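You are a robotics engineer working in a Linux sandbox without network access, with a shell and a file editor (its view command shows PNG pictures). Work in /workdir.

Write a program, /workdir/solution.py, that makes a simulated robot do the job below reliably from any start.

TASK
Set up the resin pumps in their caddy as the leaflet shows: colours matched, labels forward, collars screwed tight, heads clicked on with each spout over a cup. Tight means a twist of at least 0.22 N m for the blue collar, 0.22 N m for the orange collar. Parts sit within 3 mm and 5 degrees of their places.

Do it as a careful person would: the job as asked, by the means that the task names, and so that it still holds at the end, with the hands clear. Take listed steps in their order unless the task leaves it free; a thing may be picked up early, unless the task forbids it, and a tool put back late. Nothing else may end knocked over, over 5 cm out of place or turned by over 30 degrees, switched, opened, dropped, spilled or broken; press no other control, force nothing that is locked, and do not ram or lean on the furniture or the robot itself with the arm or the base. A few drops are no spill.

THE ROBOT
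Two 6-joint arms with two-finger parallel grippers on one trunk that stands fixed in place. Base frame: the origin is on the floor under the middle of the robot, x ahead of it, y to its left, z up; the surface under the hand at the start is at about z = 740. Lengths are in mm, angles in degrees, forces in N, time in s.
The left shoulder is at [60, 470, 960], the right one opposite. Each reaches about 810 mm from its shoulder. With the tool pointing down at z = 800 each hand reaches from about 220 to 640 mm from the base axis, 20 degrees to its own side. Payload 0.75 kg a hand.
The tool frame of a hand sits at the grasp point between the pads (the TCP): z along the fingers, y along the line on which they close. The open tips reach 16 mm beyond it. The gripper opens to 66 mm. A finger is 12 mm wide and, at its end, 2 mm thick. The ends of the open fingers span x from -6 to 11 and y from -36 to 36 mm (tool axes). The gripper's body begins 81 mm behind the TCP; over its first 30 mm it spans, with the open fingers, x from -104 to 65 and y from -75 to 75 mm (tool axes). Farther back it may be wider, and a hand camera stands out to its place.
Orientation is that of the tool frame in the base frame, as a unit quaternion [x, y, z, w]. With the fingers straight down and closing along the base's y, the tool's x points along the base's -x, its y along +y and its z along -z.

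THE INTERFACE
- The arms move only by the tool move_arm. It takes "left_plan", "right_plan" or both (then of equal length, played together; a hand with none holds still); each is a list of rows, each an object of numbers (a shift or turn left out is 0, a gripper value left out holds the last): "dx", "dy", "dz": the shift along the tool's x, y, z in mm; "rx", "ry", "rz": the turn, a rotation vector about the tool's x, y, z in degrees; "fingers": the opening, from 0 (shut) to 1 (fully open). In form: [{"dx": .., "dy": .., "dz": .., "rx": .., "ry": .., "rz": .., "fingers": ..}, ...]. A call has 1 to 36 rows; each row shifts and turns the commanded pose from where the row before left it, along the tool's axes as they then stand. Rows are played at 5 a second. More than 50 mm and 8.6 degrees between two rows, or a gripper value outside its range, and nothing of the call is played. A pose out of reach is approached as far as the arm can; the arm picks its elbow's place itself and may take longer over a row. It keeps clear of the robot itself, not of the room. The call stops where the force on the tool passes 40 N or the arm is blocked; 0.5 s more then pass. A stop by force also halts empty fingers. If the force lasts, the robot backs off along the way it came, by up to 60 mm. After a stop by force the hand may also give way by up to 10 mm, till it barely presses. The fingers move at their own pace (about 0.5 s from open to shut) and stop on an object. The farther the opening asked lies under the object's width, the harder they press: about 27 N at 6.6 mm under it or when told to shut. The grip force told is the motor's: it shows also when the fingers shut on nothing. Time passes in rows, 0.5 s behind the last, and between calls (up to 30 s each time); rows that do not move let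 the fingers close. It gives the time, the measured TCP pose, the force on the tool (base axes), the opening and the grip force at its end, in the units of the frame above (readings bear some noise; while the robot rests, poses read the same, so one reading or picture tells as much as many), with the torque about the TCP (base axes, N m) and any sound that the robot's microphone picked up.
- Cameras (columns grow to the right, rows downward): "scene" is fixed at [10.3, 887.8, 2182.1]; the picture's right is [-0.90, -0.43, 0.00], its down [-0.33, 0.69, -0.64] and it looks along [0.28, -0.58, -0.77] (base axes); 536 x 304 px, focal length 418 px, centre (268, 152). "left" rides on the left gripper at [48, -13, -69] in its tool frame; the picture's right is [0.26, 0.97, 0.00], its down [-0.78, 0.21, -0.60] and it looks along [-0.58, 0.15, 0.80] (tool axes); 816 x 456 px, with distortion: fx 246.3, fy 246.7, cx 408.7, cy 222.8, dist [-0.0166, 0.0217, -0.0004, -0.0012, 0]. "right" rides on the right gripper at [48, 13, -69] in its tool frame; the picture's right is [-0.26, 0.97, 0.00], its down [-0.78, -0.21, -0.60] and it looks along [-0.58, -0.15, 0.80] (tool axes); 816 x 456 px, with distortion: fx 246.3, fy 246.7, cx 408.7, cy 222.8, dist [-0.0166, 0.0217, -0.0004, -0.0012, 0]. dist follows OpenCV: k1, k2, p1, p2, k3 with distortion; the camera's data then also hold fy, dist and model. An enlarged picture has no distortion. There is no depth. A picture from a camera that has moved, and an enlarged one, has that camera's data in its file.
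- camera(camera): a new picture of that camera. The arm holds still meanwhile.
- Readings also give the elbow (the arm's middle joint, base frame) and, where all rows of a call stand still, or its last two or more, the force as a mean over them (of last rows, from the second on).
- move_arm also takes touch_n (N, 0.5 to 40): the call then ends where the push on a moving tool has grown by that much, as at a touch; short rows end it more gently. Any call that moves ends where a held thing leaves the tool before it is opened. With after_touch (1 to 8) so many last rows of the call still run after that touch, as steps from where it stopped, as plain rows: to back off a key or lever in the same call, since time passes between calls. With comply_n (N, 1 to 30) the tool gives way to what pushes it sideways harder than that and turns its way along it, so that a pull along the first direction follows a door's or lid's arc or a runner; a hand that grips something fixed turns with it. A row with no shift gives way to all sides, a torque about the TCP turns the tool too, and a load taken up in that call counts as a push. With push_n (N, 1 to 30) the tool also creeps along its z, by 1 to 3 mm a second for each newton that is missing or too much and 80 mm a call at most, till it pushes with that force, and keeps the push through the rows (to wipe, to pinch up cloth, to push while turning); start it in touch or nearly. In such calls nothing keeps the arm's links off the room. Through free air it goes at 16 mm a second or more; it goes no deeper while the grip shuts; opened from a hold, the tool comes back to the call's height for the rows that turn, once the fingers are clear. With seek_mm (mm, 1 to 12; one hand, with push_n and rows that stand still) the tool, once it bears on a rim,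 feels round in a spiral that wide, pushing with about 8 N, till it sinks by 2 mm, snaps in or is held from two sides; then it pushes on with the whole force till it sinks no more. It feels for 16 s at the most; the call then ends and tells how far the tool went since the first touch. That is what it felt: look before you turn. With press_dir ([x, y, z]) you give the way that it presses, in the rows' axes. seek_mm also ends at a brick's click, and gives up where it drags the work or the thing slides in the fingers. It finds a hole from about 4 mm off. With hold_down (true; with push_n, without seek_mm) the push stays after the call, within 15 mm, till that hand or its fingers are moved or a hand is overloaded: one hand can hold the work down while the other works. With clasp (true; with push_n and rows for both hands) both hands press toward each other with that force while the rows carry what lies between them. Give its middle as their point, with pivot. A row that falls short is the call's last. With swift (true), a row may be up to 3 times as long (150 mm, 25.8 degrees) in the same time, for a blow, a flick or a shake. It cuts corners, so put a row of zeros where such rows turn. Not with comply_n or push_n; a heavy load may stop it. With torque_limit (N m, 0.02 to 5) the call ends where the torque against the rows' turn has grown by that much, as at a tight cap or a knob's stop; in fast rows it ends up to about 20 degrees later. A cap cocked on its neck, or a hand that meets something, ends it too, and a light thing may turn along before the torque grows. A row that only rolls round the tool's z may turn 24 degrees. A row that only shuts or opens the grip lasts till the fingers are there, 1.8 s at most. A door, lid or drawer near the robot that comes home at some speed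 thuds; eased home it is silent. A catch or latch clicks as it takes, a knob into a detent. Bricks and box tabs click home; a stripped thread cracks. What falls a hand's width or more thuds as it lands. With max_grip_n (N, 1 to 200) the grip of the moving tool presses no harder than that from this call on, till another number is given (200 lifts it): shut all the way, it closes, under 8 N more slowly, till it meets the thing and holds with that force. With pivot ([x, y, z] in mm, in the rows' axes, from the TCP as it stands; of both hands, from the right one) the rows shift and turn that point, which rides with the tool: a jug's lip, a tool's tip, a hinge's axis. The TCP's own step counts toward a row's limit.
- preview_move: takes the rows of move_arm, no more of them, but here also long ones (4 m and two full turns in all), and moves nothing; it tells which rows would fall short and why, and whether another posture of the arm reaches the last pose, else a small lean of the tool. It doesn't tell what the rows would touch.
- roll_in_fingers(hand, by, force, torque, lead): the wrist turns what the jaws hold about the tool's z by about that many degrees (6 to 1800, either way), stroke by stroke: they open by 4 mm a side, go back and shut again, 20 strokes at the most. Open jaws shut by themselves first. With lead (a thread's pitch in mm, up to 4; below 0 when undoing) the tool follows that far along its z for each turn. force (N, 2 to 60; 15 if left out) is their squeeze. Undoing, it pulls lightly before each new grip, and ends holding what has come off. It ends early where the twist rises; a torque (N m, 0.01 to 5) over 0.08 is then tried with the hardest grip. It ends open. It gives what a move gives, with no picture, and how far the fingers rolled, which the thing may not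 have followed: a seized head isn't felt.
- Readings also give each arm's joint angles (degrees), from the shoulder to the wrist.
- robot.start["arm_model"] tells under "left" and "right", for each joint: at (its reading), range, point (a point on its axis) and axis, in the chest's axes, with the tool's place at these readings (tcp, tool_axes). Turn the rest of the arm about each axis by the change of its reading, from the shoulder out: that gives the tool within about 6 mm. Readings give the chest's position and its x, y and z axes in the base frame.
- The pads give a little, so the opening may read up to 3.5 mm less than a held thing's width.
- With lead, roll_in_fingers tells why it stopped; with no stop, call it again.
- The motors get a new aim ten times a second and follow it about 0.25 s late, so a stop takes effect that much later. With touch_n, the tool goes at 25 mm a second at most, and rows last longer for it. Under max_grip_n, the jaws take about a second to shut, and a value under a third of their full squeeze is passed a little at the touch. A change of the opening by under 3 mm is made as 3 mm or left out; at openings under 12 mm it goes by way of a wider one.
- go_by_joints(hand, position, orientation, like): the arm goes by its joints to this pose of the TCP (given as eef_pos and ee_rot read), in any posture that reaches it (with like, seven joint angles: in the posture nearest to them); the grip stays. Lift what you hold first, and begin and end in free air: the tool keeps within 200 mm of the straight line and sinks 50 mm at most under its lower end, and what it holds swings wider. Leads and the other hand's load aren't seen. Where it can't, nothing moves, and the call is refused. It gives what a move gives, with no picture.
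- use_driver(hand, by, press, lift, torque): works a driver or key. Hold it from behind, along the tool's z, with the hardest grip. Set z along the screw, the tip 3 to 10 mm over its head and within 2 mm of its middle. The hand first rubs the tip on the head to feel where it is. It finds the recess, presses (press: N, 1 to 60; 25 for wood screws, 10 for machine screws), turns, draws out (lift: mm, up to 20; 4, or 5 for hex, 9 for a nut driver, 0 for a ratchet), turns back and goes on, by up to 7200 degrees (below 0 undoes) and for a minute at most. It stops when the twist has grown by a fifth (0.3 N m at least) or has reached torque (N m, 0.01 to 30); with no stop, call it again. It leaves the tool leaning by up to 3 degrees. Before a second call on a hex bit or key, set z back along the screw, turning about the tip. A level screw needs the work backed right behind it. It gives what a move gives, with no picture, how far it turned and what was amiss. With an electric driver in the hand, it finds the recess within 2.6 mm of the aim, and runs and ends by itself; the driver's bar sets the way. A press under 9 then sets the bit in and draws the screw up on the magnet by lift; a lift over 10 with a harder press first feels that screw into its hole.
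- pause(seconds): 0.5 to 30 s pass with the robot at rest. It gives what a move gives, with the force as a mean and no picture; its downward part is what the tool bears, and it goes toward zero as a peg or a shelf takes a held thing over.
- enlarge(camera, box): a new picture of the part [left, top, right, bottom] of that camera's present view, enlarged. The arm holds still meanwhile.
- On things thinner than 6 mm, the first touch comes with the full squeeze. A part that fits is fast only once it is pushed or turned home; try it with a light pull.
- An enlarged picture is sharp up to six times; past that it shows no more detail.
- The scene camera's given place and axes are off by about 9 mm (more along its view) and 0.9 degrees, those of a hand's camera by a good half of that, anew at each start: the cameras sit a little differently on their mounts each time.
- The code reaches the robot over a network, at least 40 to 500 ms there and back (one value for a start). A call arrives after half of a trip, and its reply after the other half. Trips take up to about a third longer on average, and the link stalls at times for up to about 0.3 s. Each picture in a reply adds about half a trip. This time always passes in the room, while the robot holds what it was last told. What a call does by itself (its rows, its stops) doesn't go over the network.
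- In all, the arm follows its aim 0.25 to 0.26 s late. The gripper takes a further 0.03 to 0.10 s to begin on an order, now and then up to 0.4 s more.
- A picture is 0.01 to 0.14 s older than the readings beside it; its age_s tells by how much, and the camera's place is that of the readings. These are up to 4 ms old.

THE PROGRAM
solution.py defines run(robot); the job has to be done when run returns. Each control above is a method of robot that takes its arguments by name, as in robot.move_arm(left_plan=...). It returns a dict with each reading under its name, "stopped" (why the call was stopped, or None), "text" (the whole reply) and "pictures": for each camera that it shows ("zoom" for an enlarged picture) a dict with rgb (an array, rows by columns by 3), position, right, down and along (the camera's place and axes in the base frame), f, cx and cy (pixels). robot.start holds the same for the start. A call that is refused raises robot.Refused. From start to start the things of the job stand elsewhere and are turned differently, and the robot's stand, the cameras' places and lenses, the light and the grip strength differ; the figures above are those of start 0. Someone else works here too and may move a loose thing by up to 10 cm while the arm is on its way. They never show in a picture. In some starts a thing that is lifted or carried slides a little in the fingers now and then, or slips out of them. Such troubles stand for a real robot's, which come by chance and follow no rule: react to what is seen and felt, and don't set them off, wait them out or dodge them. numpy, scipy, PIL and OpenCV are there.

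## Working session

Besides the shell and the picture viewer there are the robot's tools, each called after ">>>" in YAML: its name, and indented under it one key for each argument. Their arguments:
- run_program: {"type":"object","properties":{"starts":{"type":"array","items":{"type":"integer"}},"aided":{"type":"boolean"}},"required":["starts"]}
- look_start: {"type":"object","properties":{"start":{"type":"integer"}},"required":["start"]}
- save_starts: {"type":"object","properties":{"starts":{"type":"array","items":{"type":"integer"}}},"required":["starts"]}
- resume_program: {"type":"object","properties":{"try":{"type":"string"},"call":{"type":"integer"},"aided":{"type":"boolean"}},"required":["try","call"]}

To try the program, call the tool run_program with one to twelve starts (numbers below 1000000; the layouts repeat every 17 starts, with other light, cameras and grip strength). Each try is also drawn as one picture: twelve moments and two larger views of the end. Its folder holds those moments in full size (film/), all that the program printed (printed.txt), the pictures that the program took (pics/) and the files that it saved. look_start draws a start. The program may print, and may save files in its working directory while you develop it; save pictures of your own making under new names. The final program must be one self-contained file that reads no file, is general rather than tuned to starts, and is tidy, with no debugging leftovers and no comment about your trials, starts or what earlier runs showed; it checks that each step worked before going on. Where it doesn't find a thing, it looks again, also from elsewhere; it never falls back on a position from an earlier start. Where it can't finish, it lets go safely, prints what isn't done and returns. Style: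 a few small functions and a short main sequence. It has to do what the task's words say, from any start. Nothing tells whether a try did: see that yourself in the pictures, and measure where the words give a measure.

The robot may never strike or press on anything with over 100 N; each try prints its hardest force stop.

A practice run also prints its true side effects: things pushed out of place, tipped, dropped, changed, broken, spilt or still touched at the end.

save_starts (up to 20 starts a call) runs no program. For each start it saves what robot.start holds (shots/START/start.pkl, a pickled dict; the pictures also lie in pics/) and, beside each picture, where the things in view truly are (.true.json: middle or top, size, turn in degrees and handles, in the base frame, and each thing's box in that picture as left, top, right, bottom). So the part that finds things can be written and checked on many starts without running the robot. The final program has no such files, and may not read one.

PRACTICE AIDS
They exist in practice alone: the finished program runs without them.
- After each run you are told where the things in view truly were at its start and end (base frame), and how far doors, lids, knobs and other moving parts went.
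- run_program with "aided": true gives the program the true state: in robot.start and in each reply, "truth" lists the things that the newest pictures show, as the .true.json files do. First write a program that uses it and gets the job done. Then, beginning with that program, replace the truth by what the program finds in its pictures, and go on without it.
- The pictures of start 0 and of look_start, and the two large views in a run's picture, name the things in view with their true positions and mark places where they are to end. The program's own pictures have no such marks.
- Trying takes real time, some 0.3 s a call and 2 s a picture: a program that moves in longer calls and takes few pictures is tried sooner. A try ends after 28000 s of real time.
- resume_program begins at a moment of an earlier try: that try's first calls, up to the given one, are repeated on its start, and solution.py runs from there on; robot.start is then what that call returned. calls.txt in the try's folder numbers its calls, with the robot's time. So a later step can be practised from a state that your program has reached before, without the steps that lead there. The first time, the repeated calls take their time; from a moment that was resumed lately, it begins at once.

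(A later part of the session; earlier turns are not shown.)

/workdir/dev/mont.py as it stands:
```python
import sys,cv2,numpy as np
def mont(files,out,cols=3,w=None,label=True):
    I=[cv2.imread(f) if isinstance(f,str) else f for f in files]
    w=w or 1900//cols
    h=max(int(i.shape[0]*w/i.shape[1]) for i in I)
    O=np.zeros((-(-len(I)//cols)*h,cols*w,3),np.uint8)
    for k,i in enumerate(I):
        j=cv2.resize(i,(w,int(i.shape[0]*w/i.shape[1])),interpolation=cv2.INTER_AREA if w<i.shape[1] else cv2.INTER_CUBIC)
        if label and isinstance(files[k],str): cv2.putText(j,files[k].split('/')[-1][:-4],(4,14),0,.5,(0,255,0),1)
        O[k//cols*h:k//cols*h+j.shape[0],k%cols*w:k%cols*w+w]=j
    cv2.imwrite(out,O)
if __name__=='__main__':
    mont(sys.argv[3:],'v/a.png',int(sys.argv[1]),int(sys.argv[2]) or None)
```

```bash
cd /workdir && cat src/f_plan.py src/g_look.py
```

```text
# ---------------------------------------------------------------- reach and clearance

@functools.cache
def hand_balls(side, opening):
    """Balls (x, y, z, radius) that cover a hand; the fingertips may come closer to things than the rest."""
    balls = []
    for piece in hand_pieces(side, opening):
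        gap, radius = (7, -2) if piece.colour == "finger" else (24, 8)
        balls += [(*point, radius) for point in piece.skin(gap)]
    return np.array(balls)


class Room:
    """What one arm has to keep clear of, leaving out the things named."""

    def __init__(self, arm, *without):
        self.arm = arm
        things = world.solids(arm.hand, arm.held, *without)
        clouds = [carry(thing.pose(), thing.cloud) for thing in things] + [np.zeros((1, 3))]
        if arm.other().hand in things:
            forearm = lathe([(30, 0), (30, FOREARM + 30)], "robot", FLANGE, 8).skin(20)
            clouds.append(carry(arm.other().links(arm.other().joints())[2], forearm))
        self.tree = cKDTree(np.vstack(clouds), balanced_tree=False, compact_nodes=False)
        surveyed = all(thing.known for thing in world.all("rack", "bottle"))
        self.floor = TABLE if surveyed else TABLE + 165

    def gaps(self, points, radii=0.0, limit=40.0):
        """The least clearance, up to limit, of each stack of balls."""
        near = self.tree.query(points, distance_upper_bound=limit + np.max(radii))[0]
        x, y, z = np.moveaxis(points, -1, 0)
        fixed = np.minimum(np.minimum(z - self.floor, 720 - np.abs(y)), np.maximum(x - STAND_FRONT, z - STAND_TOP))
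        return np.minimum((np.minimum(near, fixed) - radii).min(-1), limit)

    def clearance(self, q, opening, load=None, limit=40.0):
        """The clearance of the arm, and of a load given as points in the tool frame, at each q."""
        links, balls = self.arm.links(q), hand_balls(self.arm.side, round(opening))
        if load is not None:
            balls = np.vstack([balls, np.c_[load, np.ones(len(load))]])
        forearm = carry(links[2], np.linspace((0, 0, 0), (FOREARM, 0, 0), 7))
        return np.minimum(self.gaps(carry(links[-1], balls[:, :3]), balls[:, 3], limit), self.gaps(forearm, 45, limit))


def load_points(thing, in_hand):
    return carry(in_hand, thing.cloud[::len(thing.cloud) // 150 + 1]) if thing else None


def strain(q):
    """How awkward a posture is for fine work: 0 at ease, infinite where it will not do."""
    room = np.minimum(q - JOINT_LIMITS[0], JOINT_LIMITS[1] - q).min(-1)
    bend = np.abs(q[..., 4])
    cost = ramp(room, 25, 0) * 2 + ramp(bend, 35, 12) * 2 + ramp(q[..., 2], 55, 22) * 2 + ramp(np.abs(q[..., 3]), 60, 170)
    return np.where((room > 0) & (bend > 12) & (q[..., 2] > 22), cost, np.inf)


def travel(a, b):
    return norm((a - b) * (1, 1, 1, 0.7, 0.7, 0.5), axis=-1)


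def postures(arm, *stages):
    """For stacks of poses that follow each other closely: the best joint angles of each, and their strain."""
    q = np.array([[arm.inverse(T, bend) for T in stages] for bend in (1, -1)])
    cost = strain(q).max(1)
    cost[np.abs(np.diff(q, axis=1)).max((1, 3), initial=0) > 60] = np.inf
    best, each = cost.argmin(0), np.arange(cost.shape[1])
    return np.swapaxes(q[best, :, each], 0, 1), cost[best, each]


def route(arm, goal, opening):
    """Joint angles that lead clear of everything to goal, rising on the way where that is needed."""
    start, room = arm.joints(), Room(arm)
    load = load_points(arm.held, arm.held and arm.held.local)
    ends = room.clearance(np.array([start, goal]), opening, load, 25)
    raised = [np.array([0, -lift, 0.3 * lift, 0, 0, 0]) for lift in (0, 6, 14, 26, 42)]
    vias = sorted(([start + a, goal + b] for a in raised for b in raised),
                  key=lambda via: travel(via[0], start) + travel(via[1], goal))
    scatter = np.random.default_rng(0).normal(size=(60, 2, 6)) * (12, 12, 15, 25, 25, 25)
    for via in vias + list(np.array([start, goal]) + raised[3] + scatter):
        stops = np.vstack([start, np.clip(via, *JOINT_LIMITS), goal])
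        path = np.vstack([np.linspace(a, b, int(travel(a, b) / 1.5) + 2)[1:] for a, b in zip(stops, stops[1:])])
        need = np.minimum(np.minimum(ends[0] + travel(path, start) - 4, ends[1] + travel(path, goal) - 4), 22)
        if all(np.all(room.clearance(path[k::5], opening, load, 25) >= need[k::5]) for k in range(min(5, len(path)))):
            return path
    raise Trouble(f"no clear way for the {arm.name} arm")


def go(arm, goal, opening=None):
    """Moves to these joint angles; the fingers keep their grip, or take this opening on the way."""
    path = route(arm, goal, max(arm.opening, opening or 0))
    stopped = follow(arm, path, *((28, 6.5) if arm.held else (40, 8.2)), opening=opening)
    if stopped or travel(arm.joints(), goal) > 12:
        raise Trouble(f"the {arm.name} arm did not get there: {stopped}")


def park(arm):
    goal = arm.inverse(shift(270, 480 * arm.side, 1000) @ turn("y", 180), 1)
    if travel(arm.joints(), goal) > 10:
        go(arm, goal)


def viewpoint(arm, target, distance, slant=30, unlike=(), thing=None):
    """A posture that shows target from about this distance and slant, unlike the directions named."""
    heading, tilt, roll, far = combos(range(0, 360, 20), (3, 18, 32, 46, 60, 72), range(0, 360, 30), (1, 1.3, 1.7, 2.3))
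    sight = shift(*target) @ turn("z", heading) @ turn("y", 180 - tilt) @ turn("z", roll) @ shift(z=-distance * far)
    (q,), cost = postures(arm, sight @ turn("x", -22) @ inv(arm.camera.local))
    cost = cost / 2 + np.abs(tilt - slant) / 15 + (far - 1) * 3 + travel(q, arm.joints()) / 70
    for direction in unlike:
        cost += 4 * ramp(angle_between(sight[:, :3, 2], direction), 50, 0)
    room, load = Room(arm), load_points(arm.held, arm.held and arm.held.local)
    marks = thing.marks(30) if thing else np.array([target])
    others = posed(world.solids(thing, arm.held, arm.hand))
    order = [k for k in np.argsort(cost) if np.isfinite(cost[k])][:400]
    best, least = None, np.inf
    for k in order:
        if cost[k] < least and room.clearance(q[k], FULL_OPENING, load) > 25:
            eye = sight[k, :3, 3]
            hidden = np.mean(cast(eye, unit(marks - eye), others)[0] < norm(marks - eye, axis=1) - 8)
            if cost[k] + 6 * hidden < least:
                best, least = k, cost[k] + 6 * hidden
    if best is None:
        raise Trouble(f"the {arm.name} camera cannot get a view")
    return q[best]


# ---------------------------------------------------------------- looking

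SEARCH_SPOTS = [(540, -70), (480, -330), (500, 160), (440, -480), (630, 200), (610, -400), (400, 280),
                (330, -80), (300, -320), (300, 150), (640, -200), (560, 380), (300, -520), (580, -560)]


def nearer_arm(point):
    return min(world.arms, key=lambda arm: norm(arm.shoulder - point))


def make_way(arm):
    """Takes the other arm aside, unless it holds something."""
    if not arm.other().held:
        park(arm.other())


def find_fingers(arm):
    """Learns how the camera sits on its mount from where the fingers show."""
    picture = photograph(arm, carry(arm.pose(), combos((-25, 25), (-55, 55), (-25, 25)).T))
    fits = [Fit(picture, arm.hand, arm.pose() @ shift(x, y), np.diag(spread(3, 0.4) ** 2))
            for x in (-6, 0, 6) for y in (-6, 0, 6)]
    fit = max(fits, key=lambda fit: fit.quality)
    if fit.quality > 0.7:
        world.fuse(fit.residual, fit.noise)
    return fit.quality > 0.7


def read_label(picture, bottle):
    """Counts, for each face that shows, the points that are blue, orange or blank."""
    x, z = combos(np.linspace(-19, 19, 7), np.linspace(34, 85, 9))
    eye, others = picture.eye(), posed(world.solids(bottle))
    for face in range(4):
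        T = bottle.pose() @ turn("z", 90 * face)
        points = carry(T, np.c_[x, np.full(len(x), -28), z])
        pixels, rays = picture.pixels(points), unit(points - eye)
        shown = picture.holds(pixels) & (rays @ T[:3, 1] > 0.2) & (cast(eye, rays, others)[0] > norm(points - eye, axis=1))
        votes = [share(picture.sample(pixels[None])[0], colour)[shown].sum() for colour in COLOURS]
        bottle.labels[face] += votes + [shown.sum() - sum(votes)]


def confirm(picture, thing):
    """Tells whether a thing shows where it is believed to be, and learns what the picture tells of it."""
    found = track(picture, thing)
    if found and thing.kind == "bottle":
        read_label(picture, thing)
    return found


def glance(arm, thing):
    """Looks at a thing from where the arm stands; tells whether it is where it was believed to be."""
    return confirm(photograph(arm, thing.marks(100, 12)), thing)


def recognise(arm, thing):
    """Looks at a thing from where the arm stands, and round about if it has moved; tells whether it was found."""
    if glance(arm, thing):
        return True
    fit = discover(photograph(arm, thing.marks(100, 110)), thing, thing.middle())
    if fit:
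        adopt(fit)
    return bool(fit) and glance(arm, thing)


def view(arm, thing, slant=30, unlike=()):
    """Brings the camera to where it sees the thing, and gives the direction of view."""
    make_way(arm)
    go(arm, viewpoint(arm, thing.middle(), 130 + thing.radius, slant, unlike, thing), FULL_OPENING)
    return thing.middle() - arm.camera.pose()[:3, 3]


def scan(arm, spot, things, slant):
    """Looks over the table round a spot for these things."""
    make_way(arm)
    go(arm, viewpoint(arm, spot, 330, slant), FULL_OPENING)
    picture = photograph(arm, spot + combos((-140, 140), (-140, 140), (0, 60)).T)
    for thing in world.all("caddy", "rack", "board"):
        if thing.known:
            track(picture, thing)
    for thing in things:
        fit = not thing.known and discover(picture, thing)
        if fit:
            adopt(fit)
            confirm(picture, thing)


def search(*things, near=None, count=None):
    """Looks over the table, from one place after another, till these things are found."""
    spots = [np.array([*spot, TABLE + 10]) for spot in SEARCH_SPOTS]
    if near is not None:
        spots.sort(key=lambda spot: norm(spot - near))
    for slant, spot in itertools.product((15, 45), spots[:count]):
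        if not all(thing.known for thing in things):
            with contextlib.suppress(Trouble):
                scan(nearer_arm(spot), spot, things, slant)
    missing = [str(thing) for thing in things if not thing.known]
    if missing:
        raise Trouble("cannot find the " + ", ".join(missing))


def locate(thing, views=2, arm=None):
    """Makes sure where a thing is by seeing it from several sides; searches for it if it is gone."""
    last = None
    for _ in range(3):
        search(thing, near=last)
        last = thing.middle()
        looker, directions, found = arm or nearer_arm(thing.middle()), [], 0
        for slant in (15, 45, 35, 25, 50)[:views + 2]:
            directions.append(view(looker, thing, slant, directions))
            found += recognise(looker, thing)
            if found == views:
                return
        if found:
            return
        thing.known = False
    raise Trouble(f"cannot make out the {thing}")


def find_leaflet(arm, leaflet):
    for y in (-60, 60, -180):
        if not leaflet.known:
            spot = np.array([660, y, TABLE + 10])
            go(arm, viewpoint(arm, spot, 470, 50), FULL_OPENING)
            place_leaflet(leaflet, photograph(arm, spot + combos((-150, 350), (-400, 400), (0, 300)).T))


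def survey():
    """Finds everything on the table, and learns the errors of both arms from the caddy."""
    caddy, rack, (left, right) = world.one("caddy"), world.one("rack"), world.arms
    for arm in world.arms:
        park(arm)
        for y in (350, 250, 150):
            if find_fingers(arm):
                break
            go(arm, viewpoint(arm, np.array([300, y * arm.side, TABLE]), 330, 10))
    for arm in (right, left):
        locate(caddy, 4, arm)
    locate(rack, 1)
    rack.shape(rack_pieces())
    for pump in world.all("pump"):
        pump.put(rack.pose() @ shift(*RACK_HOLE[pump.colour]), spread(1.5, 1.5))
    make_way(right)
    find_leaflet(right, world.one("leaflet"))
    loose = world.all("bottle", "collar", "head", "cup")
    search(*loose)
    with contextlib.suppress(Trouble):
        search(world.one("board"), near=world.all("bottle")[0].middle(), count=4)
    for thing in sorted(loose, key=lambda thing: thing.middle()[1]):
        locate(thing, 1)
```

```bash
cd /workdir && cat src/h_grip.py src/i_hands.py src/j_steps.py src/z_main.py
```

```text
# ---------------------------------------------------------------- choosing grips

# Where each kind may be pinched: height on its axis, width, step between the headings that suit, and a cost.
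GRIP_SITES = {"bottle": [(119, 27.4, 15, 0.0), (80, 56, 90, 1.0), (55, 56, 90, 1.0)],
              "pump": [(9, 14, 15, 0.0), (27, 8, 15, 0.3)],
              "collar": [(9.5, 35.7, 15, 0.0)],
              "head": [(19, 26, 15, 0.0), (6, 17, 15, 0.5)],
              "cup": [(31, 35, 15, 0.0), (16, 32, 15, 0.5)]}
SQUEEZE = {"caddy": 200, "bottle": 200, "pump": 20, "collar": 20, "head": 20, "cup": 8}
HEADINGS = np.arange(0, 360, 15)
BACK_OFF = 45.0


def opening_for(width):
    return min(width + 20, FULL_OPENING)


def depth_inside(pieces, points):
    """How deep the deepest of the points lies in the pieces; below 0 if all are outside."""
    return max(-(points @ piece.planes[:, :3].T + piece.planes[:, 3]).max(1).min() for piece in pieces)


class Grips:
    """Tool poses in a thing's frame, by heading about its axis and by kind of grip, with widths and costs."""

    def __init__(self, poses, widths, costs=0.0, headings=HEADINGS):
        self.poses = turn("z", headings)[:, None] @ poses
        self.widths, self.costs = np.array(widths), costs + np.zeros(self.poses.shape[:2])

    def one(self, grip):
        return self.poses[grip], self.widths[grip[1]]


@functools.cache
def grips_on(thing):
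    """The grips in which the fingers touch nothing of the thing but the place they pinch."""
    kinds = [(*site, lean, short) for site in GRIP_SITES[thing.kind] for lean in range(-180, 180, 10) for short in (0, 5, 10)]
    height, width, step, cost, lean, short = np.transpose(kinds)
    grips = Grips(shift(z=height) @ turn("y", 180 + lean) @ shift(z=-short), width, cost + (short / 10) ** 2)
    hands = {width: hand_pieces(1, width + 5) + hand_pieces(-1, width + 5)[4:5] for width in set(width)}
    period = (SYMMETRY[thing.kind] or 15) // 15
    for heading, kind in itertools.product(range(period), range(len(kinds))):
        if HEADINGS[heading] % step[kind] or depth_inside(hands[width[kind]], carry(inv(grips.poses[heading, kind]), thing.cloud)) > -1.6:
            grips.costs[heading::period, kind] = np.inf
    return grips


class Options:
    """What it costs one arm to take a thing at pose T, or to leave it there, with each of the grips."""

    def __init__(self, arm, thing, T, rise, grips=None):
        self.arm, self.T, self.grips, self.room = arm, T, grips or grips_on(thing), Room(arm, thing, arm.other().hand)
        self.costs, self.checked = self.grips.costs.copy(), set()
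        self.q, usable = np.zeros((3, *self.costs.shape, 6)), np.isfinite(self.costs)
        tool = T @ self.grips.poses[usable]
        self.q[:, usable], cost = postures(arm, tool @ shift(z=-BACK_OFF), tool, shift(z=rise) @ tool)
        self.costs[usable] += cost

    def check(self, grip):
        """Adds to a grip's cost for want of clearance; tells whether that was done before."""
        if grip in self.checked:
            return True
        self.checked.add(grip)
        back, at, up = self.q[:, grip[0], grip[1]]
        opening = opening_for(self.grips.widths[grip[1]])
        gap = self.room.clearance(at, opening, limit=16)
        if gap > 4:
            gap = min(gap, self.room.clearance(np.array([back, (back + at) / 2, (at + up) / 2, up]), opening, limit=16).min())
        self.costs[grip] += 3 * ramp(gap, 16, 4) ** 2 if gap > 4 else np.inf
        return False

    def ranked(self):
        """The usable grips, the cheapest first."""
        given = np.zeros(self.costs.shape)
        while np.isfinite((self.costs + given).min()):
            grip = np.unravel_index((self.costs + given).argmin(), given.shape)
            if self.check(grip):
                given[grip] = np.inf
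                yield grip


def best_pair(take, leave, extra):
    """The cheapest grip for both taking and leaving a thing, given the extra cost of each heading it may end in."""
    turns = np.flatnonzero(np.isfinite(extra))
    ahead = (turns[:, None] + np.arange(len(HEADINGS))) % len(HEADINGS)
    while len(turns):
        totals = take.costs + leave.costs[ahead] + extra[turns, None, None]
        index, heading, kind = np.unravel_index(totals.argmin(), totals.shape)
        if not np.isfinite(totals.min()):
            break
        if take.check((heading, kind)) and leave.check((ahead[index, heading], kind)):
            return totals.min(), (heading, kind)
    return np.inf, None


@functools.cache
def swept_hand(side, width):
    """The pieces of a hand as it closes on this width, and points on them."""
    pairs = zip(hand_pieces(side, width), hand_pieces(side, opening_for(width)))
    pieces = [Piece(np.vstack([shut.corners, wide.corners]), shut.colour) for shut, wide in pairs]
    return pieces, np.vstack([piece.skin(4 if piece.colour == "finger" else 16) for piece in pieces])


def hand_gap(giver, first, second):
    """How far apart two hands stay that hold one thing; each grip is a pose and a width."""
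    pieces, points = swept_hand(giver.side, first[1])[0], swept_hand(-giver.side, second[1])[1]
    points = carry(inv(first[0]) @ second[0], points)
    fingers = [piece for piece in pieces if piece.colour == "finger"]
    return min(-depth_inside(fingers, points), -depth_inside([p for p in pieces if p not in fingers], points) - 6)


def best_handover(take, leave, extra):
    """The cheapest pair of grips for one hand to take a thing and the other to leave it: cost and both grips."""
    firsts, ends = list(itertools.islice(take.ranked(), 250)), list(itertools.islice(leave.ranked(), 250))
    seconds = {}
    for (heading, kind), turned in itertools.product(ends, np.flatnonzero(np.isfinite(extra))):
        grip = ((heading - turned) % len(HEADINGS), kind)
        seconds[grip] = min(seconds.get(grip, np.inf), leave.costs[heading, kind] + extra[turned])
    best = (np.inf, None, None)
    if firsts and seconds:
        ways = take.grips.poses[tuple(np.transpose(firsts))][:, :3, 2], leave.grips.poses[tuple(np.transpose(list(seconds)))][:, :3, 2]
        facing = angle_between(ways[0][:, None], ways[1])
        costs = np.add.outer([take.costs[grip] for grip in firsts], list(seconds.values())) + 6 * ramp(facing, 130, 60) ** 2
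        for i, j in zip(*np.unravel_index(np.argsort(costs, axis=None)[:4000], costs.shape)):
            if costs[i, j] >= best[0]:
                break
            first, second = firsts[i], list(seconds)[j]
            gap = hand_gap(take.arm, take.grips.one(first), leave.grips.one(second))
            if gap > 3 and costs[i, j] + 2 * ramp(gap, 9, 3) < best[0]:
                best = (costs[i, j] + 2 * ramp(gap, 9, 3), first, second)
    return best


# ---------------------------------------------------------------- planning a transfer

REST_SPOTS = [(245, 55), (250, 120), (330, 70), (490, -90), (260, -220), (260, 220), (270, -320), (520, -160)]
LIFT = {"bottle": 45, "pump": 135, "collar": 40, "head": 40, "cup": 30}


class Place:
    """Where a thing is to go: a pose on a base (None for the table), and the extra cost of each heading."""

    def __init__(self, thing, base, local, heights, extra=None):
        self.base, self.local, self.heights, self.extra = base, local, heights, extra
        if extra is None:
            self.extra = np.where((HEADINGS == 0) | (SYMMETRY[thing.kind] == 0), 0, np.inf)
        self.options = [Options(arm, thing, self.pose(), heights[0]) for arm in world.arms]

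    def pose(self):
        return self.base.pose() @ self.local if self.base else self.local


def rest_places(thing, goal=None):
    """Free spots where the thing can stand, each costed by the way on from there to a goal."""
    room, standing = Room(world.arms[0], thing, world.arms[1].hand), turn("y", LIES[thing.kind][0][0])
    standing = shift(z=TABLE - carry(standing, thing.corners)[:, 2].min())
    for spot in REST_SPOTS:
        if room.tree.query((*spot, TABLE + 10))[0] > norm(thing.corners[:, :2], axis=1).max() + 12:
            place = Place(thing, None, shift(*spot) @ standing, (30, 6), np.full(len(HEADINGS), 3.0))
            for turned in range(len(HEADINGS) if goal else 0):
                extra = np.roll(goal.extra, turned)
                place.extra[turned] += min(best_pair(*pair, extra)[0] for pair in zip(goal.options, place.options))
            yield place


def plan_transfer(thing, goal):
    """The best first leg towards a place: the options of the first hand, its grip, the second hand's grip or None, and where it ends."""
    takes = [Options(arm, thing, thing.pose(), LIFT[thing.kind]) for arm in world.arms]
    plans = [(np.inf,)]

    def carrying(place):
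        for take, leave in zip(takes, place.options):
            cost, grip = best_pair(take, leave, place.extra)
            plans.append((cost, take, grip, None, place))

    def passing(place):
        for take, leave in zip(takes, place.options[::-1]):
            cost, grip, second = best_handover(take, leave, place.extra)
            plans.append((cost + 6, take, grip, second, place))

    def least():
        return min(plans, key=lambda plan: plan[0])

    if goal:
        carrying(goal)
    if least()[0] > 4.5:
        rests = list(rest_places(thing, goal)) if thing.kind in LIES and thing.kind != "pump" else []
        rests = [place for place in rests if norm(place.pose()[:3, 3] - thing.pose()[:3, 3]) > 30]
        for place in rests:
            carrying(place)
        if least()[0] > 8 and goal:
            passing(goal)
        for place in sorted(rests, key=lambda place: place.extra.min())[:3]:
            if least()[0] > 8 + place.extra.min():
                passing(place)
    if not np.isfinite(least()[0]):
        raise Trouble(f"no grip takes the {thing} to its place")
    return least()


def meeting(giver, thing, grip):
    """The postures in which one hand offers the thing and the other waits short of this grip on it."""
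    turns = np.zeros((1500, 4, 4)) + np.eye(4)
    turns[:, :3, :3] = Rotation.random(len(turns), random_state=0).as_matrix()
    spots = np.random.default_rng(0).uniform((280, -70, 960), (400, 70, 1050), (len(turns), 3))
    poses, taker, back = shift(*spots.T) @ turns, giver.other(), shift(z=-BACK_OFF)
    giving, first = postures(giver, poses @ inv(thing.local), poses @ inv(thing.local) @ back)
    taking, second = postures(taker, poses @ grip @ back, poses @ grip)
    apart = (giver.links(giving[0])[3] - taker.links(taking[1])[3])[:, 1, 3] * giver.side
    cost = first + second + 4 * ramp(apart, 300, 100) + travel(giving[0], giver.joints()) / 100
    if thing.kind == "bottle":
        cost += angle_between(poses[:, :3, 2], UP) / 15
    rooms = Room(giver, taker.hand), Room(taker, giver.hand, thing)
    for k in np.argsort(cost)[:np.isfinite(cost).sum()]:
        if (rooms[0].clearance(giving[:, k], giver.opening, load_points(thing, thing.local)).min() > 25
                and rooms[1].clearance(taking[:, k], FULL_OPENING).min() > 25):
            return giving[0, k], taking[0, k]
    raise Trouble(f"the hands cannot meet over the {thing}")


# ---------------------------------------------------------------- taking and letting go

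def has_moved(thing, before):
    change = untwist(inv(before) @ thing.pose())
    return norm(thing.middle() - carry(before, thing.centre)) > 14 or norm(change[3:]) > 14


def close_on(arm, thing, grip, width, posture):
    """Goes to a posture short of the grip, looks, moves in and pinches the thing."""
    before = thing.pose()
    make_way(arm)
    go(arm, posture, opening_for(width))
    for short in (BACK_OFF, 0.55 * BACK_OFF):
        settle(arm, thing.pose() @ grip @ shift(z=-short), 3, tries=2)
        if not recognise(arm, thing) or has_moved(thing, before):
            raise Trouble(f"the {thing} is not where it was")
    settle(arm, thing.pose() @ grip @ shift(z=-short), 2, tries=3)
    if settle(arm, thing.pose() @ grip, 1.8, tries=4, blocked=7) > 5:
        raise Trouble(f"the fingers met something at the {thing}")
    set_fingers(arm, 0, max_grip_n=SQUEEZE[thing.kind])
    if not -7 < arm.opening - width < 5:
        raise Trouble(f"the fingers missed the {thing}")


def hold(arm, thing, grip):
    """From now on the thing goes with this hand."""
    thing.put(arm.pose() @ inv(grip), spread(2, 3), arm)
    arm.held, arm.width = thing, arm.opening


def check_grip(arm):
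    """Measures how the held thing sits in the fingers."""
    thing = arm.held
    if arm.opening < arm.width - 5:
        raise Trouble(f"the {thing} has slipped out of the fingers")
    thing.loosen(spread(1.5, 2))
    picture = photograph(arm, thing.marks(100, 15))
    if confirm(picture, thing):
        return
    slips = [arm.pose() @ shift(z=out) @ turn("y", tip) @ thing.local for out in (0, 8) for tip in (0, -12, 12, -28, 28)]
    fit = max((Fit(picture, thing, T, np.diag(spread(4, 6) ** 2)) for T in slips), key=lambda fit: fit.quality)
    if fit.quality < GOOD_FIT:
        raise Trouble(f"the {thing} does not show in the fingers")
    thing.put(fit.T, spread(4, 6), arm)
    world.fuse(fit.residual, fit.noise)


def let_go(arm, opening):
    """Opens the fingers and draws them back."""
    set_fingers(arm, opening)
    if arm.held and arm.held.parent is arm:
        arm.held.put(arm.held.pose(), spread(3, 4))
    arm.held = None
    slide(arm, arm.pose() @ shift(z=-BACK_OFF))


def pick_up(thing, options, grip):
    arm, (pose, width) = options.arm, options.grips.one(grip)
    close_on(arm, thing, pose, width, options.q[0][grip])
    hold(arm, thing, pose)
    slide(arm, shift(z=LIFT[thing.kind]) @ arm.pose(), 10)
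    check_grip(arm)


def hand_over(giver, grip, width):
    """Passes what one hand holds to the other, which takes it with this grip."""
    thing, taker = giver.held, giver.other()
    offering, waiting = meeting(giver, thing, grip)
    go(giver, offering)
    check_grip(giver)
    close_on(taker, thing, grip, width, waiting)
    hold(taker, thing, grip)
    let_go(giver, opening_for(giver.width))
    check_grip(taker)
    park(giver)


def press(arm, force, **options):
    """Pushes straight down with this force."""
    down = (-arm.pose()[2, :3]).tolist()
    arm.aim = None
    return command("move_arm", **{arm.name + "_plan": [{}] * 6}, push_n=force, press_dir=down, **options)


def set_down(arm, place):
    """Lowers the held thing into its place, looking at both on the way, and tells how far it stays above it."""
    thing = arm.held
    grips = Grips(inv(thing.local)[None], [arm.width], place.extra[:, None])
    options = Options(arm, thing, place.pose(), place.heights[0], grips)
    heading = next(options.ranked(), None)
    if heading is None:
        raise Trouble(f"the {thing} cannot be set down as it is held")
    make_way(arm)
    go(arm, options.q[2][heading])

    def lower(height, tolerance, **limits):
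        goal = shift(z=height) @ place.pose() @ turn("z", HEADINGS[heading[0]]) @ inv(thing.local)
        return settle(arm, goal, tolerance, thing.local[:3, 3], **limits)

    for height in place.heights:
        check_grip(arm)
        if place.base:
            glance(arm, place.base)
        lower(height, 1.5, blocked=8)
    check_grip(arm)
    lower(height, 1.0, blocked=8)
    lower(-2, 0, tries=1)
    if place.base and thing.pose()[2, 3] - place.pose()[2, 3] > 3:
        press(arm, 10, seek_mm=5)
    return thing.pose()[2, 3] - place.pose()[2, 3]


def bring(thing, make_place):
    """Carries a thing into its place, by way of a rest or of the other hand if need be; gives the arm that holds it there."""
    for _ in range(4):
        locate(thing, 1)
        goal = make_place and make_place()
        _, options, grip, second, place = plan_transfer(thing, goal)
        arm = options.arm
        pick_up(thing, options, grip)
        if second:
            hand_over(arm, *options.grips.one(second))
            arm = arm.other()
        set_down(arm, place)
        if place is goal:
            return arm
        let_go(arm, opening_for(arm.width))
        if not goal:
            return locate(thing, 1)
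    raise Trouble(f"the {thing} does not get to its place")


# ---------------------------------------------------------------- drawing the caddy within reach

WORK_PLACE = np.array([335.0, -75.0, 180.0])


def flat_pose(place):
    return shift(place[..., 0], place[..., 1], TABLE) @ turn("z", place[..., 2])


def caddy_grips():
    """Grips on the two inner pocket walls together, and for a long reach on one outer wall."""
    y, flip, lean, side = combos((12, 28, 44), (90, -90), range(-40, 41, 10), (-14, -7, 0, 7, 14))
    tips = turn("y", 180 + lean) @ turn("x", side) @ shift(z=-13)
    both = shift(0, y, 24 + np.abs(side) / 3) @ turn("z", flip) @ tips
    one = [shift(x, y, 25) @ turn("z", flip) @ tips for x in (-86, 86)]
    cost = np.abs(side) / 5 + np.abs(lean) / 40 + np.abs(y - 28) / 30
    return Grips(np.vstack([both] + one), np.repeat([52.5, 4.8, 4.8], len(y)), np.r_[cost, cost + 9, cost + 9], [0])


def caddy_way(caddy, room):
    """Poses along which the caddy slides to the work place, as clear of other things as can be."""
    start = np.r_[caddy.pose()[:2, 3], WORK_PLACE[2] + wrap(yaw_of(caddy.pose()) - WORK_PLACE[2])]
    rim, draw = caddy.pieces[0].skin(14), np.random.default_rng(0)
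    rim = rim[(rim[:, 2] < 8) & (np.abs(rim[:, :2] / (110, 75)).max(1) > 0.9)]
    best, least = np.array([start + (WORK_PLACE - start) * share for share in (0, 0.3, 0.6, 1)]), np.inf
    for trial in range(600):
        stops = best + draw.normal(size=(4, 3)) * np.outer((0, 1, 1, 0.3), (1, 1, 0.6)) * trial * (600 - trial) / 4000
        path = np.vstack([np.linspace(a, b, 12, endpoint=False) for a, b in zip(stops, stops[1:])] + [stops[-1]])
        points = carry(flat_pose(path), rim)
        gaps = np.minimum(room.tree.query(points, distance_upper_bound=30)[0], points[..., 0] - STAND_FRONT).min(1)
        cost = (8 * np.maximum(ramp(gaps, 30, 0) - ramp(gaps[0], 30, 0) * (gaps[0] < 20) / 2, 0).max() ** 2 + 4 * ramp(gaps, 30, 0).mean()
                + norm(np.diff(stops, axis=0) * (1, 1, 1.5), axis=1).sum() / 150 + norm((stops[-1] - WORK_PLACE) / (15, 20, 8)) ** 2)
        if cost < least:
            best, least, way = stops, cost, path
    return flat_pose(way)


def follow_range(arm, room, poses, posture, opening):
    """The joint angles for as many of these tool poses as the arm can go through from a posture."""
    path = arm.inverse(poses, np.sign(posture[4]))
    good = np.isfinite(strain(path)) & (np.abs(np.diff(np.vstack([posture, path]), axis=0)).max(1) < 25)
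    path = path[:np.r_[good, False].argmin()]
    return path[:np.r_[room.clearance(path, opening) > 6, False].argmin()] if len(path) else path


def drag_caddy(caddy):
    """Takes the caddy by its pocket walls as far along its way as one grip allows; tells whether it was there."""
    arm = nearer_arm(caddy.middle())
    options = Options(arm, caddy, caddy.pose(), 10, caddy_grips())
    way = caddy_way(caddy, options.room)
    if norm(untwist(inv(caddy.pose()) @ way[-1]) / (22, 22, 99, 99, 99, 10)) < 1:
        return True
    choices = []
    for grip in itertools.islice(options.ranked(), 60):
        width = options.grips.widths[grip[1]]
        path = follow_range(arm, options.room, way @ options.grips.poses[grip], options.q[1][grip], width)
        if len(path) > 3:
            choices.append((options.costs[grip] + strain(path).mean() - 12 * len(path) / len(way), grip, width, len(path)))
    if not choices:
        raise Trouble("the caddy is out of reach")
    _, grip, width, count = min(choices)
    close_on(arm, caddy, options.grips.poses[grip], width, options.q[0][grip])
    way = way[:count if width > 10 else min(count, 12)]
    poses = way @ inv(way[0]) @ arm.pose()
    if not follow(arm, arm.inverse(poses, np.sign(arm.joints()[4])), 8, 3):
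        slide(arm, poses[-1], 8)
    relax(arm)
    T = arm.pose() @ inv(options.grips.poses[grip])
    caddy.put(flat_pose(np.r_[T[:2, 3], yaw_of(T)]), FLAT / 3)
    let_go(arm, opening_for(width))
    locate(caddy, 1, arm)
    return False


# ---------------------------------------------------------------- the steps of the leaflet

def label_of(bottle):
    """The colour of a bottle's label and the turn that brings it to the front, if it has been seen."""
    face, colour = np.unravel_index(bottle.labels[:, :2].argmax(), (4, 2))
    if bottle.labels[face, colour] > max(12, bottle.labels[face, 2]):
        return COLOURS[colour], turn("z", -90 * face)


def learn_label(bottle):
    """Looks at a bottle from all sides till its label shows; stands it somewhere else if it does not."""
    for _ in range(3):
        directions = []
        for _ in range(4):
            if label_of(bottle):
                return label_of(bottle)
            arm = nearer_arm(bottle.middle())
            directions.append(view(arm, bottle, 55, directions))
            recognise(arm, bottle)
        if not label_of(bottle):
            bring(bottle, None)
    raise Trouble("a bottle's label cannot be read")


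def fit_bottle(bottle):
    caddy = world.one("caddy")

    def pocket():
        bottle.colour, front = learn_label(bottle)
        return Place(bottle, caddy, shift(*POCKET[bottle.colour], CADDY_FLOOR) @ front, (42, 29))

    arm = bring(bottle, pocket)
    let_go(arm, opening_for(arm.width))
    locate(bottle, 1)
    log("RESULT", bottle, untwist(inv(caddy.pose() @ shift(*POCKET[bottle.colour], CADDY_FLOOR) @ label_of(bottle)[1]) @ bottle.pose()))


def furnish(robot):
    """Sets up the arms and the things to be found."""
    world.begin(robot)
    world.arms += [Arm("left", 1), Arm("right", -1)]
    world.things += [Thing("caddy", caddy_pieces()), Thing("leaflet", leaflet_pieces()),
                     Thing("rack", rack_pieces(*COLOURS)), Thing("board", board_pieces())]
    for colour in COLOURS:
        world.things += [Thing("bottle", bottle_pieces()), Thing("pump", pump_pieces(colour), colour),
                         Thing("collar", collar_pieces(colour), colour), Thing("head", head_pieces(colour), colour),
                         Thing("cup", cup_pieces())]


def run(robot):
    furnish(robot)
    survey()
    for t in world.things: log("SURVEY", t, t.known, t.middle(), truth_error(t), t.labels.round().tolist() if t.kind == "bottle" else "")
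    for _ in range(4):
        if drag_caddy(world.one("caddy")):
            break
    for bottle in sorted(world.all("bottle"), key=lambda bottle: bottle.middle()[0]):
        fit_bottle(bottle)
```

```bash
cd /workdir && cat dev/hook.py dev/off.py dev/lg; ls runs | tail -20
```

```text
# ======================= development hooks (not part of the final program)
import pickle, time, traceback, sys
np.set_printoptions(precision=1, suppress=True, linewidth=200)
DEV = dict(log=open("log.txt", "w"), n=0, truth={}, t0=time.time(), time=0, calls=0)
def log(*a):
    print(f"[{DEV['calls']} t{DEV['time']:.0f}]", *a, file=DEV["log"], flush=True)
def snapshot():
    out = []
    for f in world.frames:
        d = {k: v for k, v in f.__dict__.items() if k in ("local", "known", "colour", "kind", "errors", "readings", "to_joints", "leftover", "opening", "grey", "labels", "name", "width", "aim", "front")}
        d["parent"] = world.frames.index(f.parent) if getattr(f, "parent", None) else None
        d["held"] = world.frames.index(f.held) if getattr(f, "held", None) else None
        out.append(d)
    return dict(frames=out, P=world.covariance.astype(np.float64), truth=dict(DEV["truth"]))
class Spy:
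    def __init__(s, robot):
        s.robot, s.start, s.Refused = robot, robot.start, robot.Refused
        s.keep(robot.start)
    def keep(s, r):
        ts = r.get("truth") or []
        for name in {t["name"] for t in ts}:
            new = [t for t in ts if t["name"] == name]
            if name == "dosing cup" and len(new) == 1:
                old = DEV["truth"].get(name, [])
                new += sorted(old, key=lambda t: -norm(np.subtract(t["centre"], new[0]["centre"])))[:len(old) > 1 or (len(old) == 1 and norm(np.subtract(old[0]["centre"], new[0]["centre"])) > 30)]
            DEV["truth"][name] = new
    def __getattr__(s, name):
        def call(**k):
            r = getattr(s.robot, name)(**k)
            DEV["calls"] += 1; DEV["time"] = r.get("time", DEV["time"]); s.keep(r); DEV["reply"] = r
            DEV.setdefault("all", []).append((name, k, {a: b for a, b in r.items() if a not in ("pictures", "truth")}))
            if name != "enlarge":
                h = k.get("hand") or ("left" if "left_plan" in k else "right")
                extra = " | ".join(l for l in r["text"].split("\n") if not l.startswith(("time", "left_", "right_", "chest", "picture", "scene", "Picture")))[:500]
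                log("   ", name, h, len(k.get(h + "_plan", ())), {a: b for a, b in k.items() if "plan" not in a}, r[h + "_eef_pos"], "F", r[h + "_force"], "w", r[h + "_gripper_width"], r.get("sound", ""), extra)
            return r
        return call
_photograph = photograph
def photograph(arm, points):
    p = _photograph(arm, points); DEV["n"] += 1; p.n = DEV["n"]
    d = DEV["reply"]["pictures"]["zoom"]
    pickle.dump(dict(snapshot(), jpg=cv2.imencode(".jpg", np.ascontiguousarray(d["rgb"][..., ::-1]), [cv2.IMWRITE_JPEG_QUALITY, 96, cv2.IMWRITE_JPEG_SAMPLING_FACTOR, cv2.IMWRITE_JPEG_SAMPLING_FACTOR_444])[1], f=p.f, centre=p.centre, arm=arm.name, call=DEV["calls"]), open(f"p{p.n:03d}.pkl", "wb"))
    log("PIC", p.n, arm.name, "f", round(p.f))
    return p
TRUE_NAME = {"caddy": "pump caddy", "rack": "pump board", "board": "bottle board", "leaflet": "leaflet", "cup": "dosing cup", "blue bottle": "square resin bottle", "orange bottle": "square hardener bottle", "blue head": "blue pump head", "orange head": "orange pump head"}
def truth_error(thing, T=None):
    T = thing.pose() if T is None else T
    names = ["square resin bottle", "square hardener bottle"] if str(thing) == "bottle" else [TRUE_NAME.get(str(thing), str(thing))]
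    ts = [t for n in names for t in DEV["truth"].get(n, [])]
    if not ts: return ""
    m = carry(T, thing.centre)[0]; t = min(ts, key=lambda t: norm(m - t["centre"]))
    return f"err {m - t['centre']} tilt {angle_between(T[:3, 2], UP):.0f}/{t['tilt']} yaw {yaw_of(T):.0f}/{t['yaw']:.0f}"
_fuse = World.fuse
def fuse(self, residual, noise):
    fit = getattr(residual, "__self__", None)
    if fit is None: return _fuse(self, residual, noise)
    s = fit.surprise(); _fuse(self, residual, noise)
    if fit.thing.kind != "hand": log("  fused", fit.thing, f"q {fit.quality:.2f} seen {fit.seen:.2f} chi {s:.0f}", truth_error(fit.thing))
World.fuse = fuse
def traced(name):
    f = globals()[name]
    def g(*a, **k):
        show = lambda v: getattr(v, "name", None) or (str(v) if isinstance(v, (Thing, str, int, float)) else "")
        t = time.process_time()
        if name in MARK: pickle.dump(snapshot(), open(f"s{DEV['calls']:03d}.pkl", "wb"))
        if name != "settle": log(">>", name, *[show(v) for v in a])
        try: r = f(*a, **k)
        except Trouble as e:
            log("!!", name, e); raise
        if name == "plan_transfer": log("<< plan", round(r[0], 1), r[1].arm.name, describe(r[1].grips, r[2]), r[3] and describe(r[1].grips, r[3]), r[4].pose()[:3, 3], f"cpu {time.process_time() - t:.1f}")
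        elif name in ("set_down", "settle"): log("<<", name, r if r is None else round(r, 1))
        return r
    globals()[name] = g
def describe(g, k):
    T = g.poses[k]; return f"w{g.widths[k[1]]} h{k[0] * 15} lean{angle_between(T[:3, 2], -UP) * (1 if T[2, 0] < 0 else -1):.0f} at{T[:3, 3]}"
MARK = ("drag_caddy", "bring", "tighten", "click_on", "fit_bottle", "fit_pump", "fit_collar", "fit_head", "fit_cup")
for name in MARK + ("plan_transfer", "pick_up", "hand_over", "set_down", "locate", "let_go", "settle", "recover"):
    if name in globals(): traced(name)
def resume(robot, path):
    """world as it was at a mark of an earlier try"""
    furnish(robot); d = pickle.loads(path)
    for f, v in zip(world.frames, d["frames"]):
        v = dict(v); p, h = v.pop("parent"), v.pop("held"); f.__dict__.update(v)
        if isinstance(f, Arm): f.held = world.frames[h] if h else None; f.true_pose = None; f.hand.shape(hand_pieces(f.side, f.opening))
        else: f.parent = world.frames[p] if p is not None else None
    world.covariance = d["P"].copy(); world.one("rack").shape(rack_pieces()); DEV["truth"].update(d["truth"])
_run = run
def run(robot):
    try: _run(Spy(robot))
    except Exception:
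        log(traceback.format_exc()); print(traceback.format_exc()[-900:])
    pickle.dump(snapshot(), open("end.pkl", "wb")); pickle.dump((DEV.get("all"), {a: b for a, b in robot.start.items() if a != "pictures"}), open("calls.pkl", "wb"))
    log("real", round(time.time() - DEV["t0"]), "cpu", round(time.process_time()))
"""offline access to the program: from off import *"""
import glob,pickle,os,sys,time
for f in sorted(glob.glob('/workdir/src/*.py')): exec(compile(open(f).read(),f,'exec'))
sys.path.insert(0,'/workdir/dev')
from mont import mont
np.set_printoptions(precision=1,suppress=True,linewidth=200)
class Fake:
    Refused=KeyError
    def __init__(s,n=0): s.start=pickle.load(open(f'/workdir/shots/{n}/start.pkl','rb'))
furnish(Fake())
def restore(d):
    for f,v in zip(world.frames,d['frames']):
        v=dict(v);p,h=v.pop('parent'),v.pop('held');f.__dict__.update(v)
        if isinstance(f,Arm): f.held=world.frames[h] if h else None;f.true_pose=None
        else: f.parent=world.frames[p] if p is not None else None
    world.covariance=d['P'].copy()
def pic(run,n,state=True):
    d=pickle.load(open(glob.glob(f'/workdir/runs/{run}')[0]+f'/p{n:03d}.pkl','rb'))
    arm=[a for a in world.arms if a.name==d['arm']][0]
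    if state: restore(d)
    else:
        for a in world.arms:
            v=[f for f in d['frames'] if f.get('name')==a.name][0];a.let_wander(norm(v['readings']-a.readings))
            for k in('readings','to_joints','leftover','opening','grey'): setattr(a,k,v[k])
            a.true_pose=None
    for a in world.arms: a.hand.shape(hand_pieces(a.side,a.opening))
    im=cv2.imdecode(d['jpg'],1);p=Picture(arm,logarithms(im[...,::-1])-arm.grey,d['f'],d['centre']);p.im=im;p.truth=d['truth'];p.n=n;return p
def draw(p,items=None,im=None,col=(0,255,0)):
    im=p.im.copy() if im is None else im
    for t,T in items or posed(world.solids()):
        for u in visible_outline(p,t,T,posed(world.solids(t)))[1]: cv2.circle(im,(int(u[0]),int(u[1])),1,col,-1)
    cv2.putText(im,str(p.n),(5,25),0,.9,(0,0,255),2);return im
#!/bin/bash
# lg run [grep-pattern] : compact log
f=$(ls -d /workdir/runs/$1)/log.txt
sed -e 's/move_arm //; s/  */ /g; s/\[ /[/g' $f | cut -c1-${W:-190}
011_start29
011_start30
011_start31
011_start32
011_start33
012_start17
012_start18
012_start19
012_start22
012_start28
012_start32
013_start1
013_start11
013_start2
014_start3
014_start4
015_start4
016_start0
016_start11
016_start2
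```

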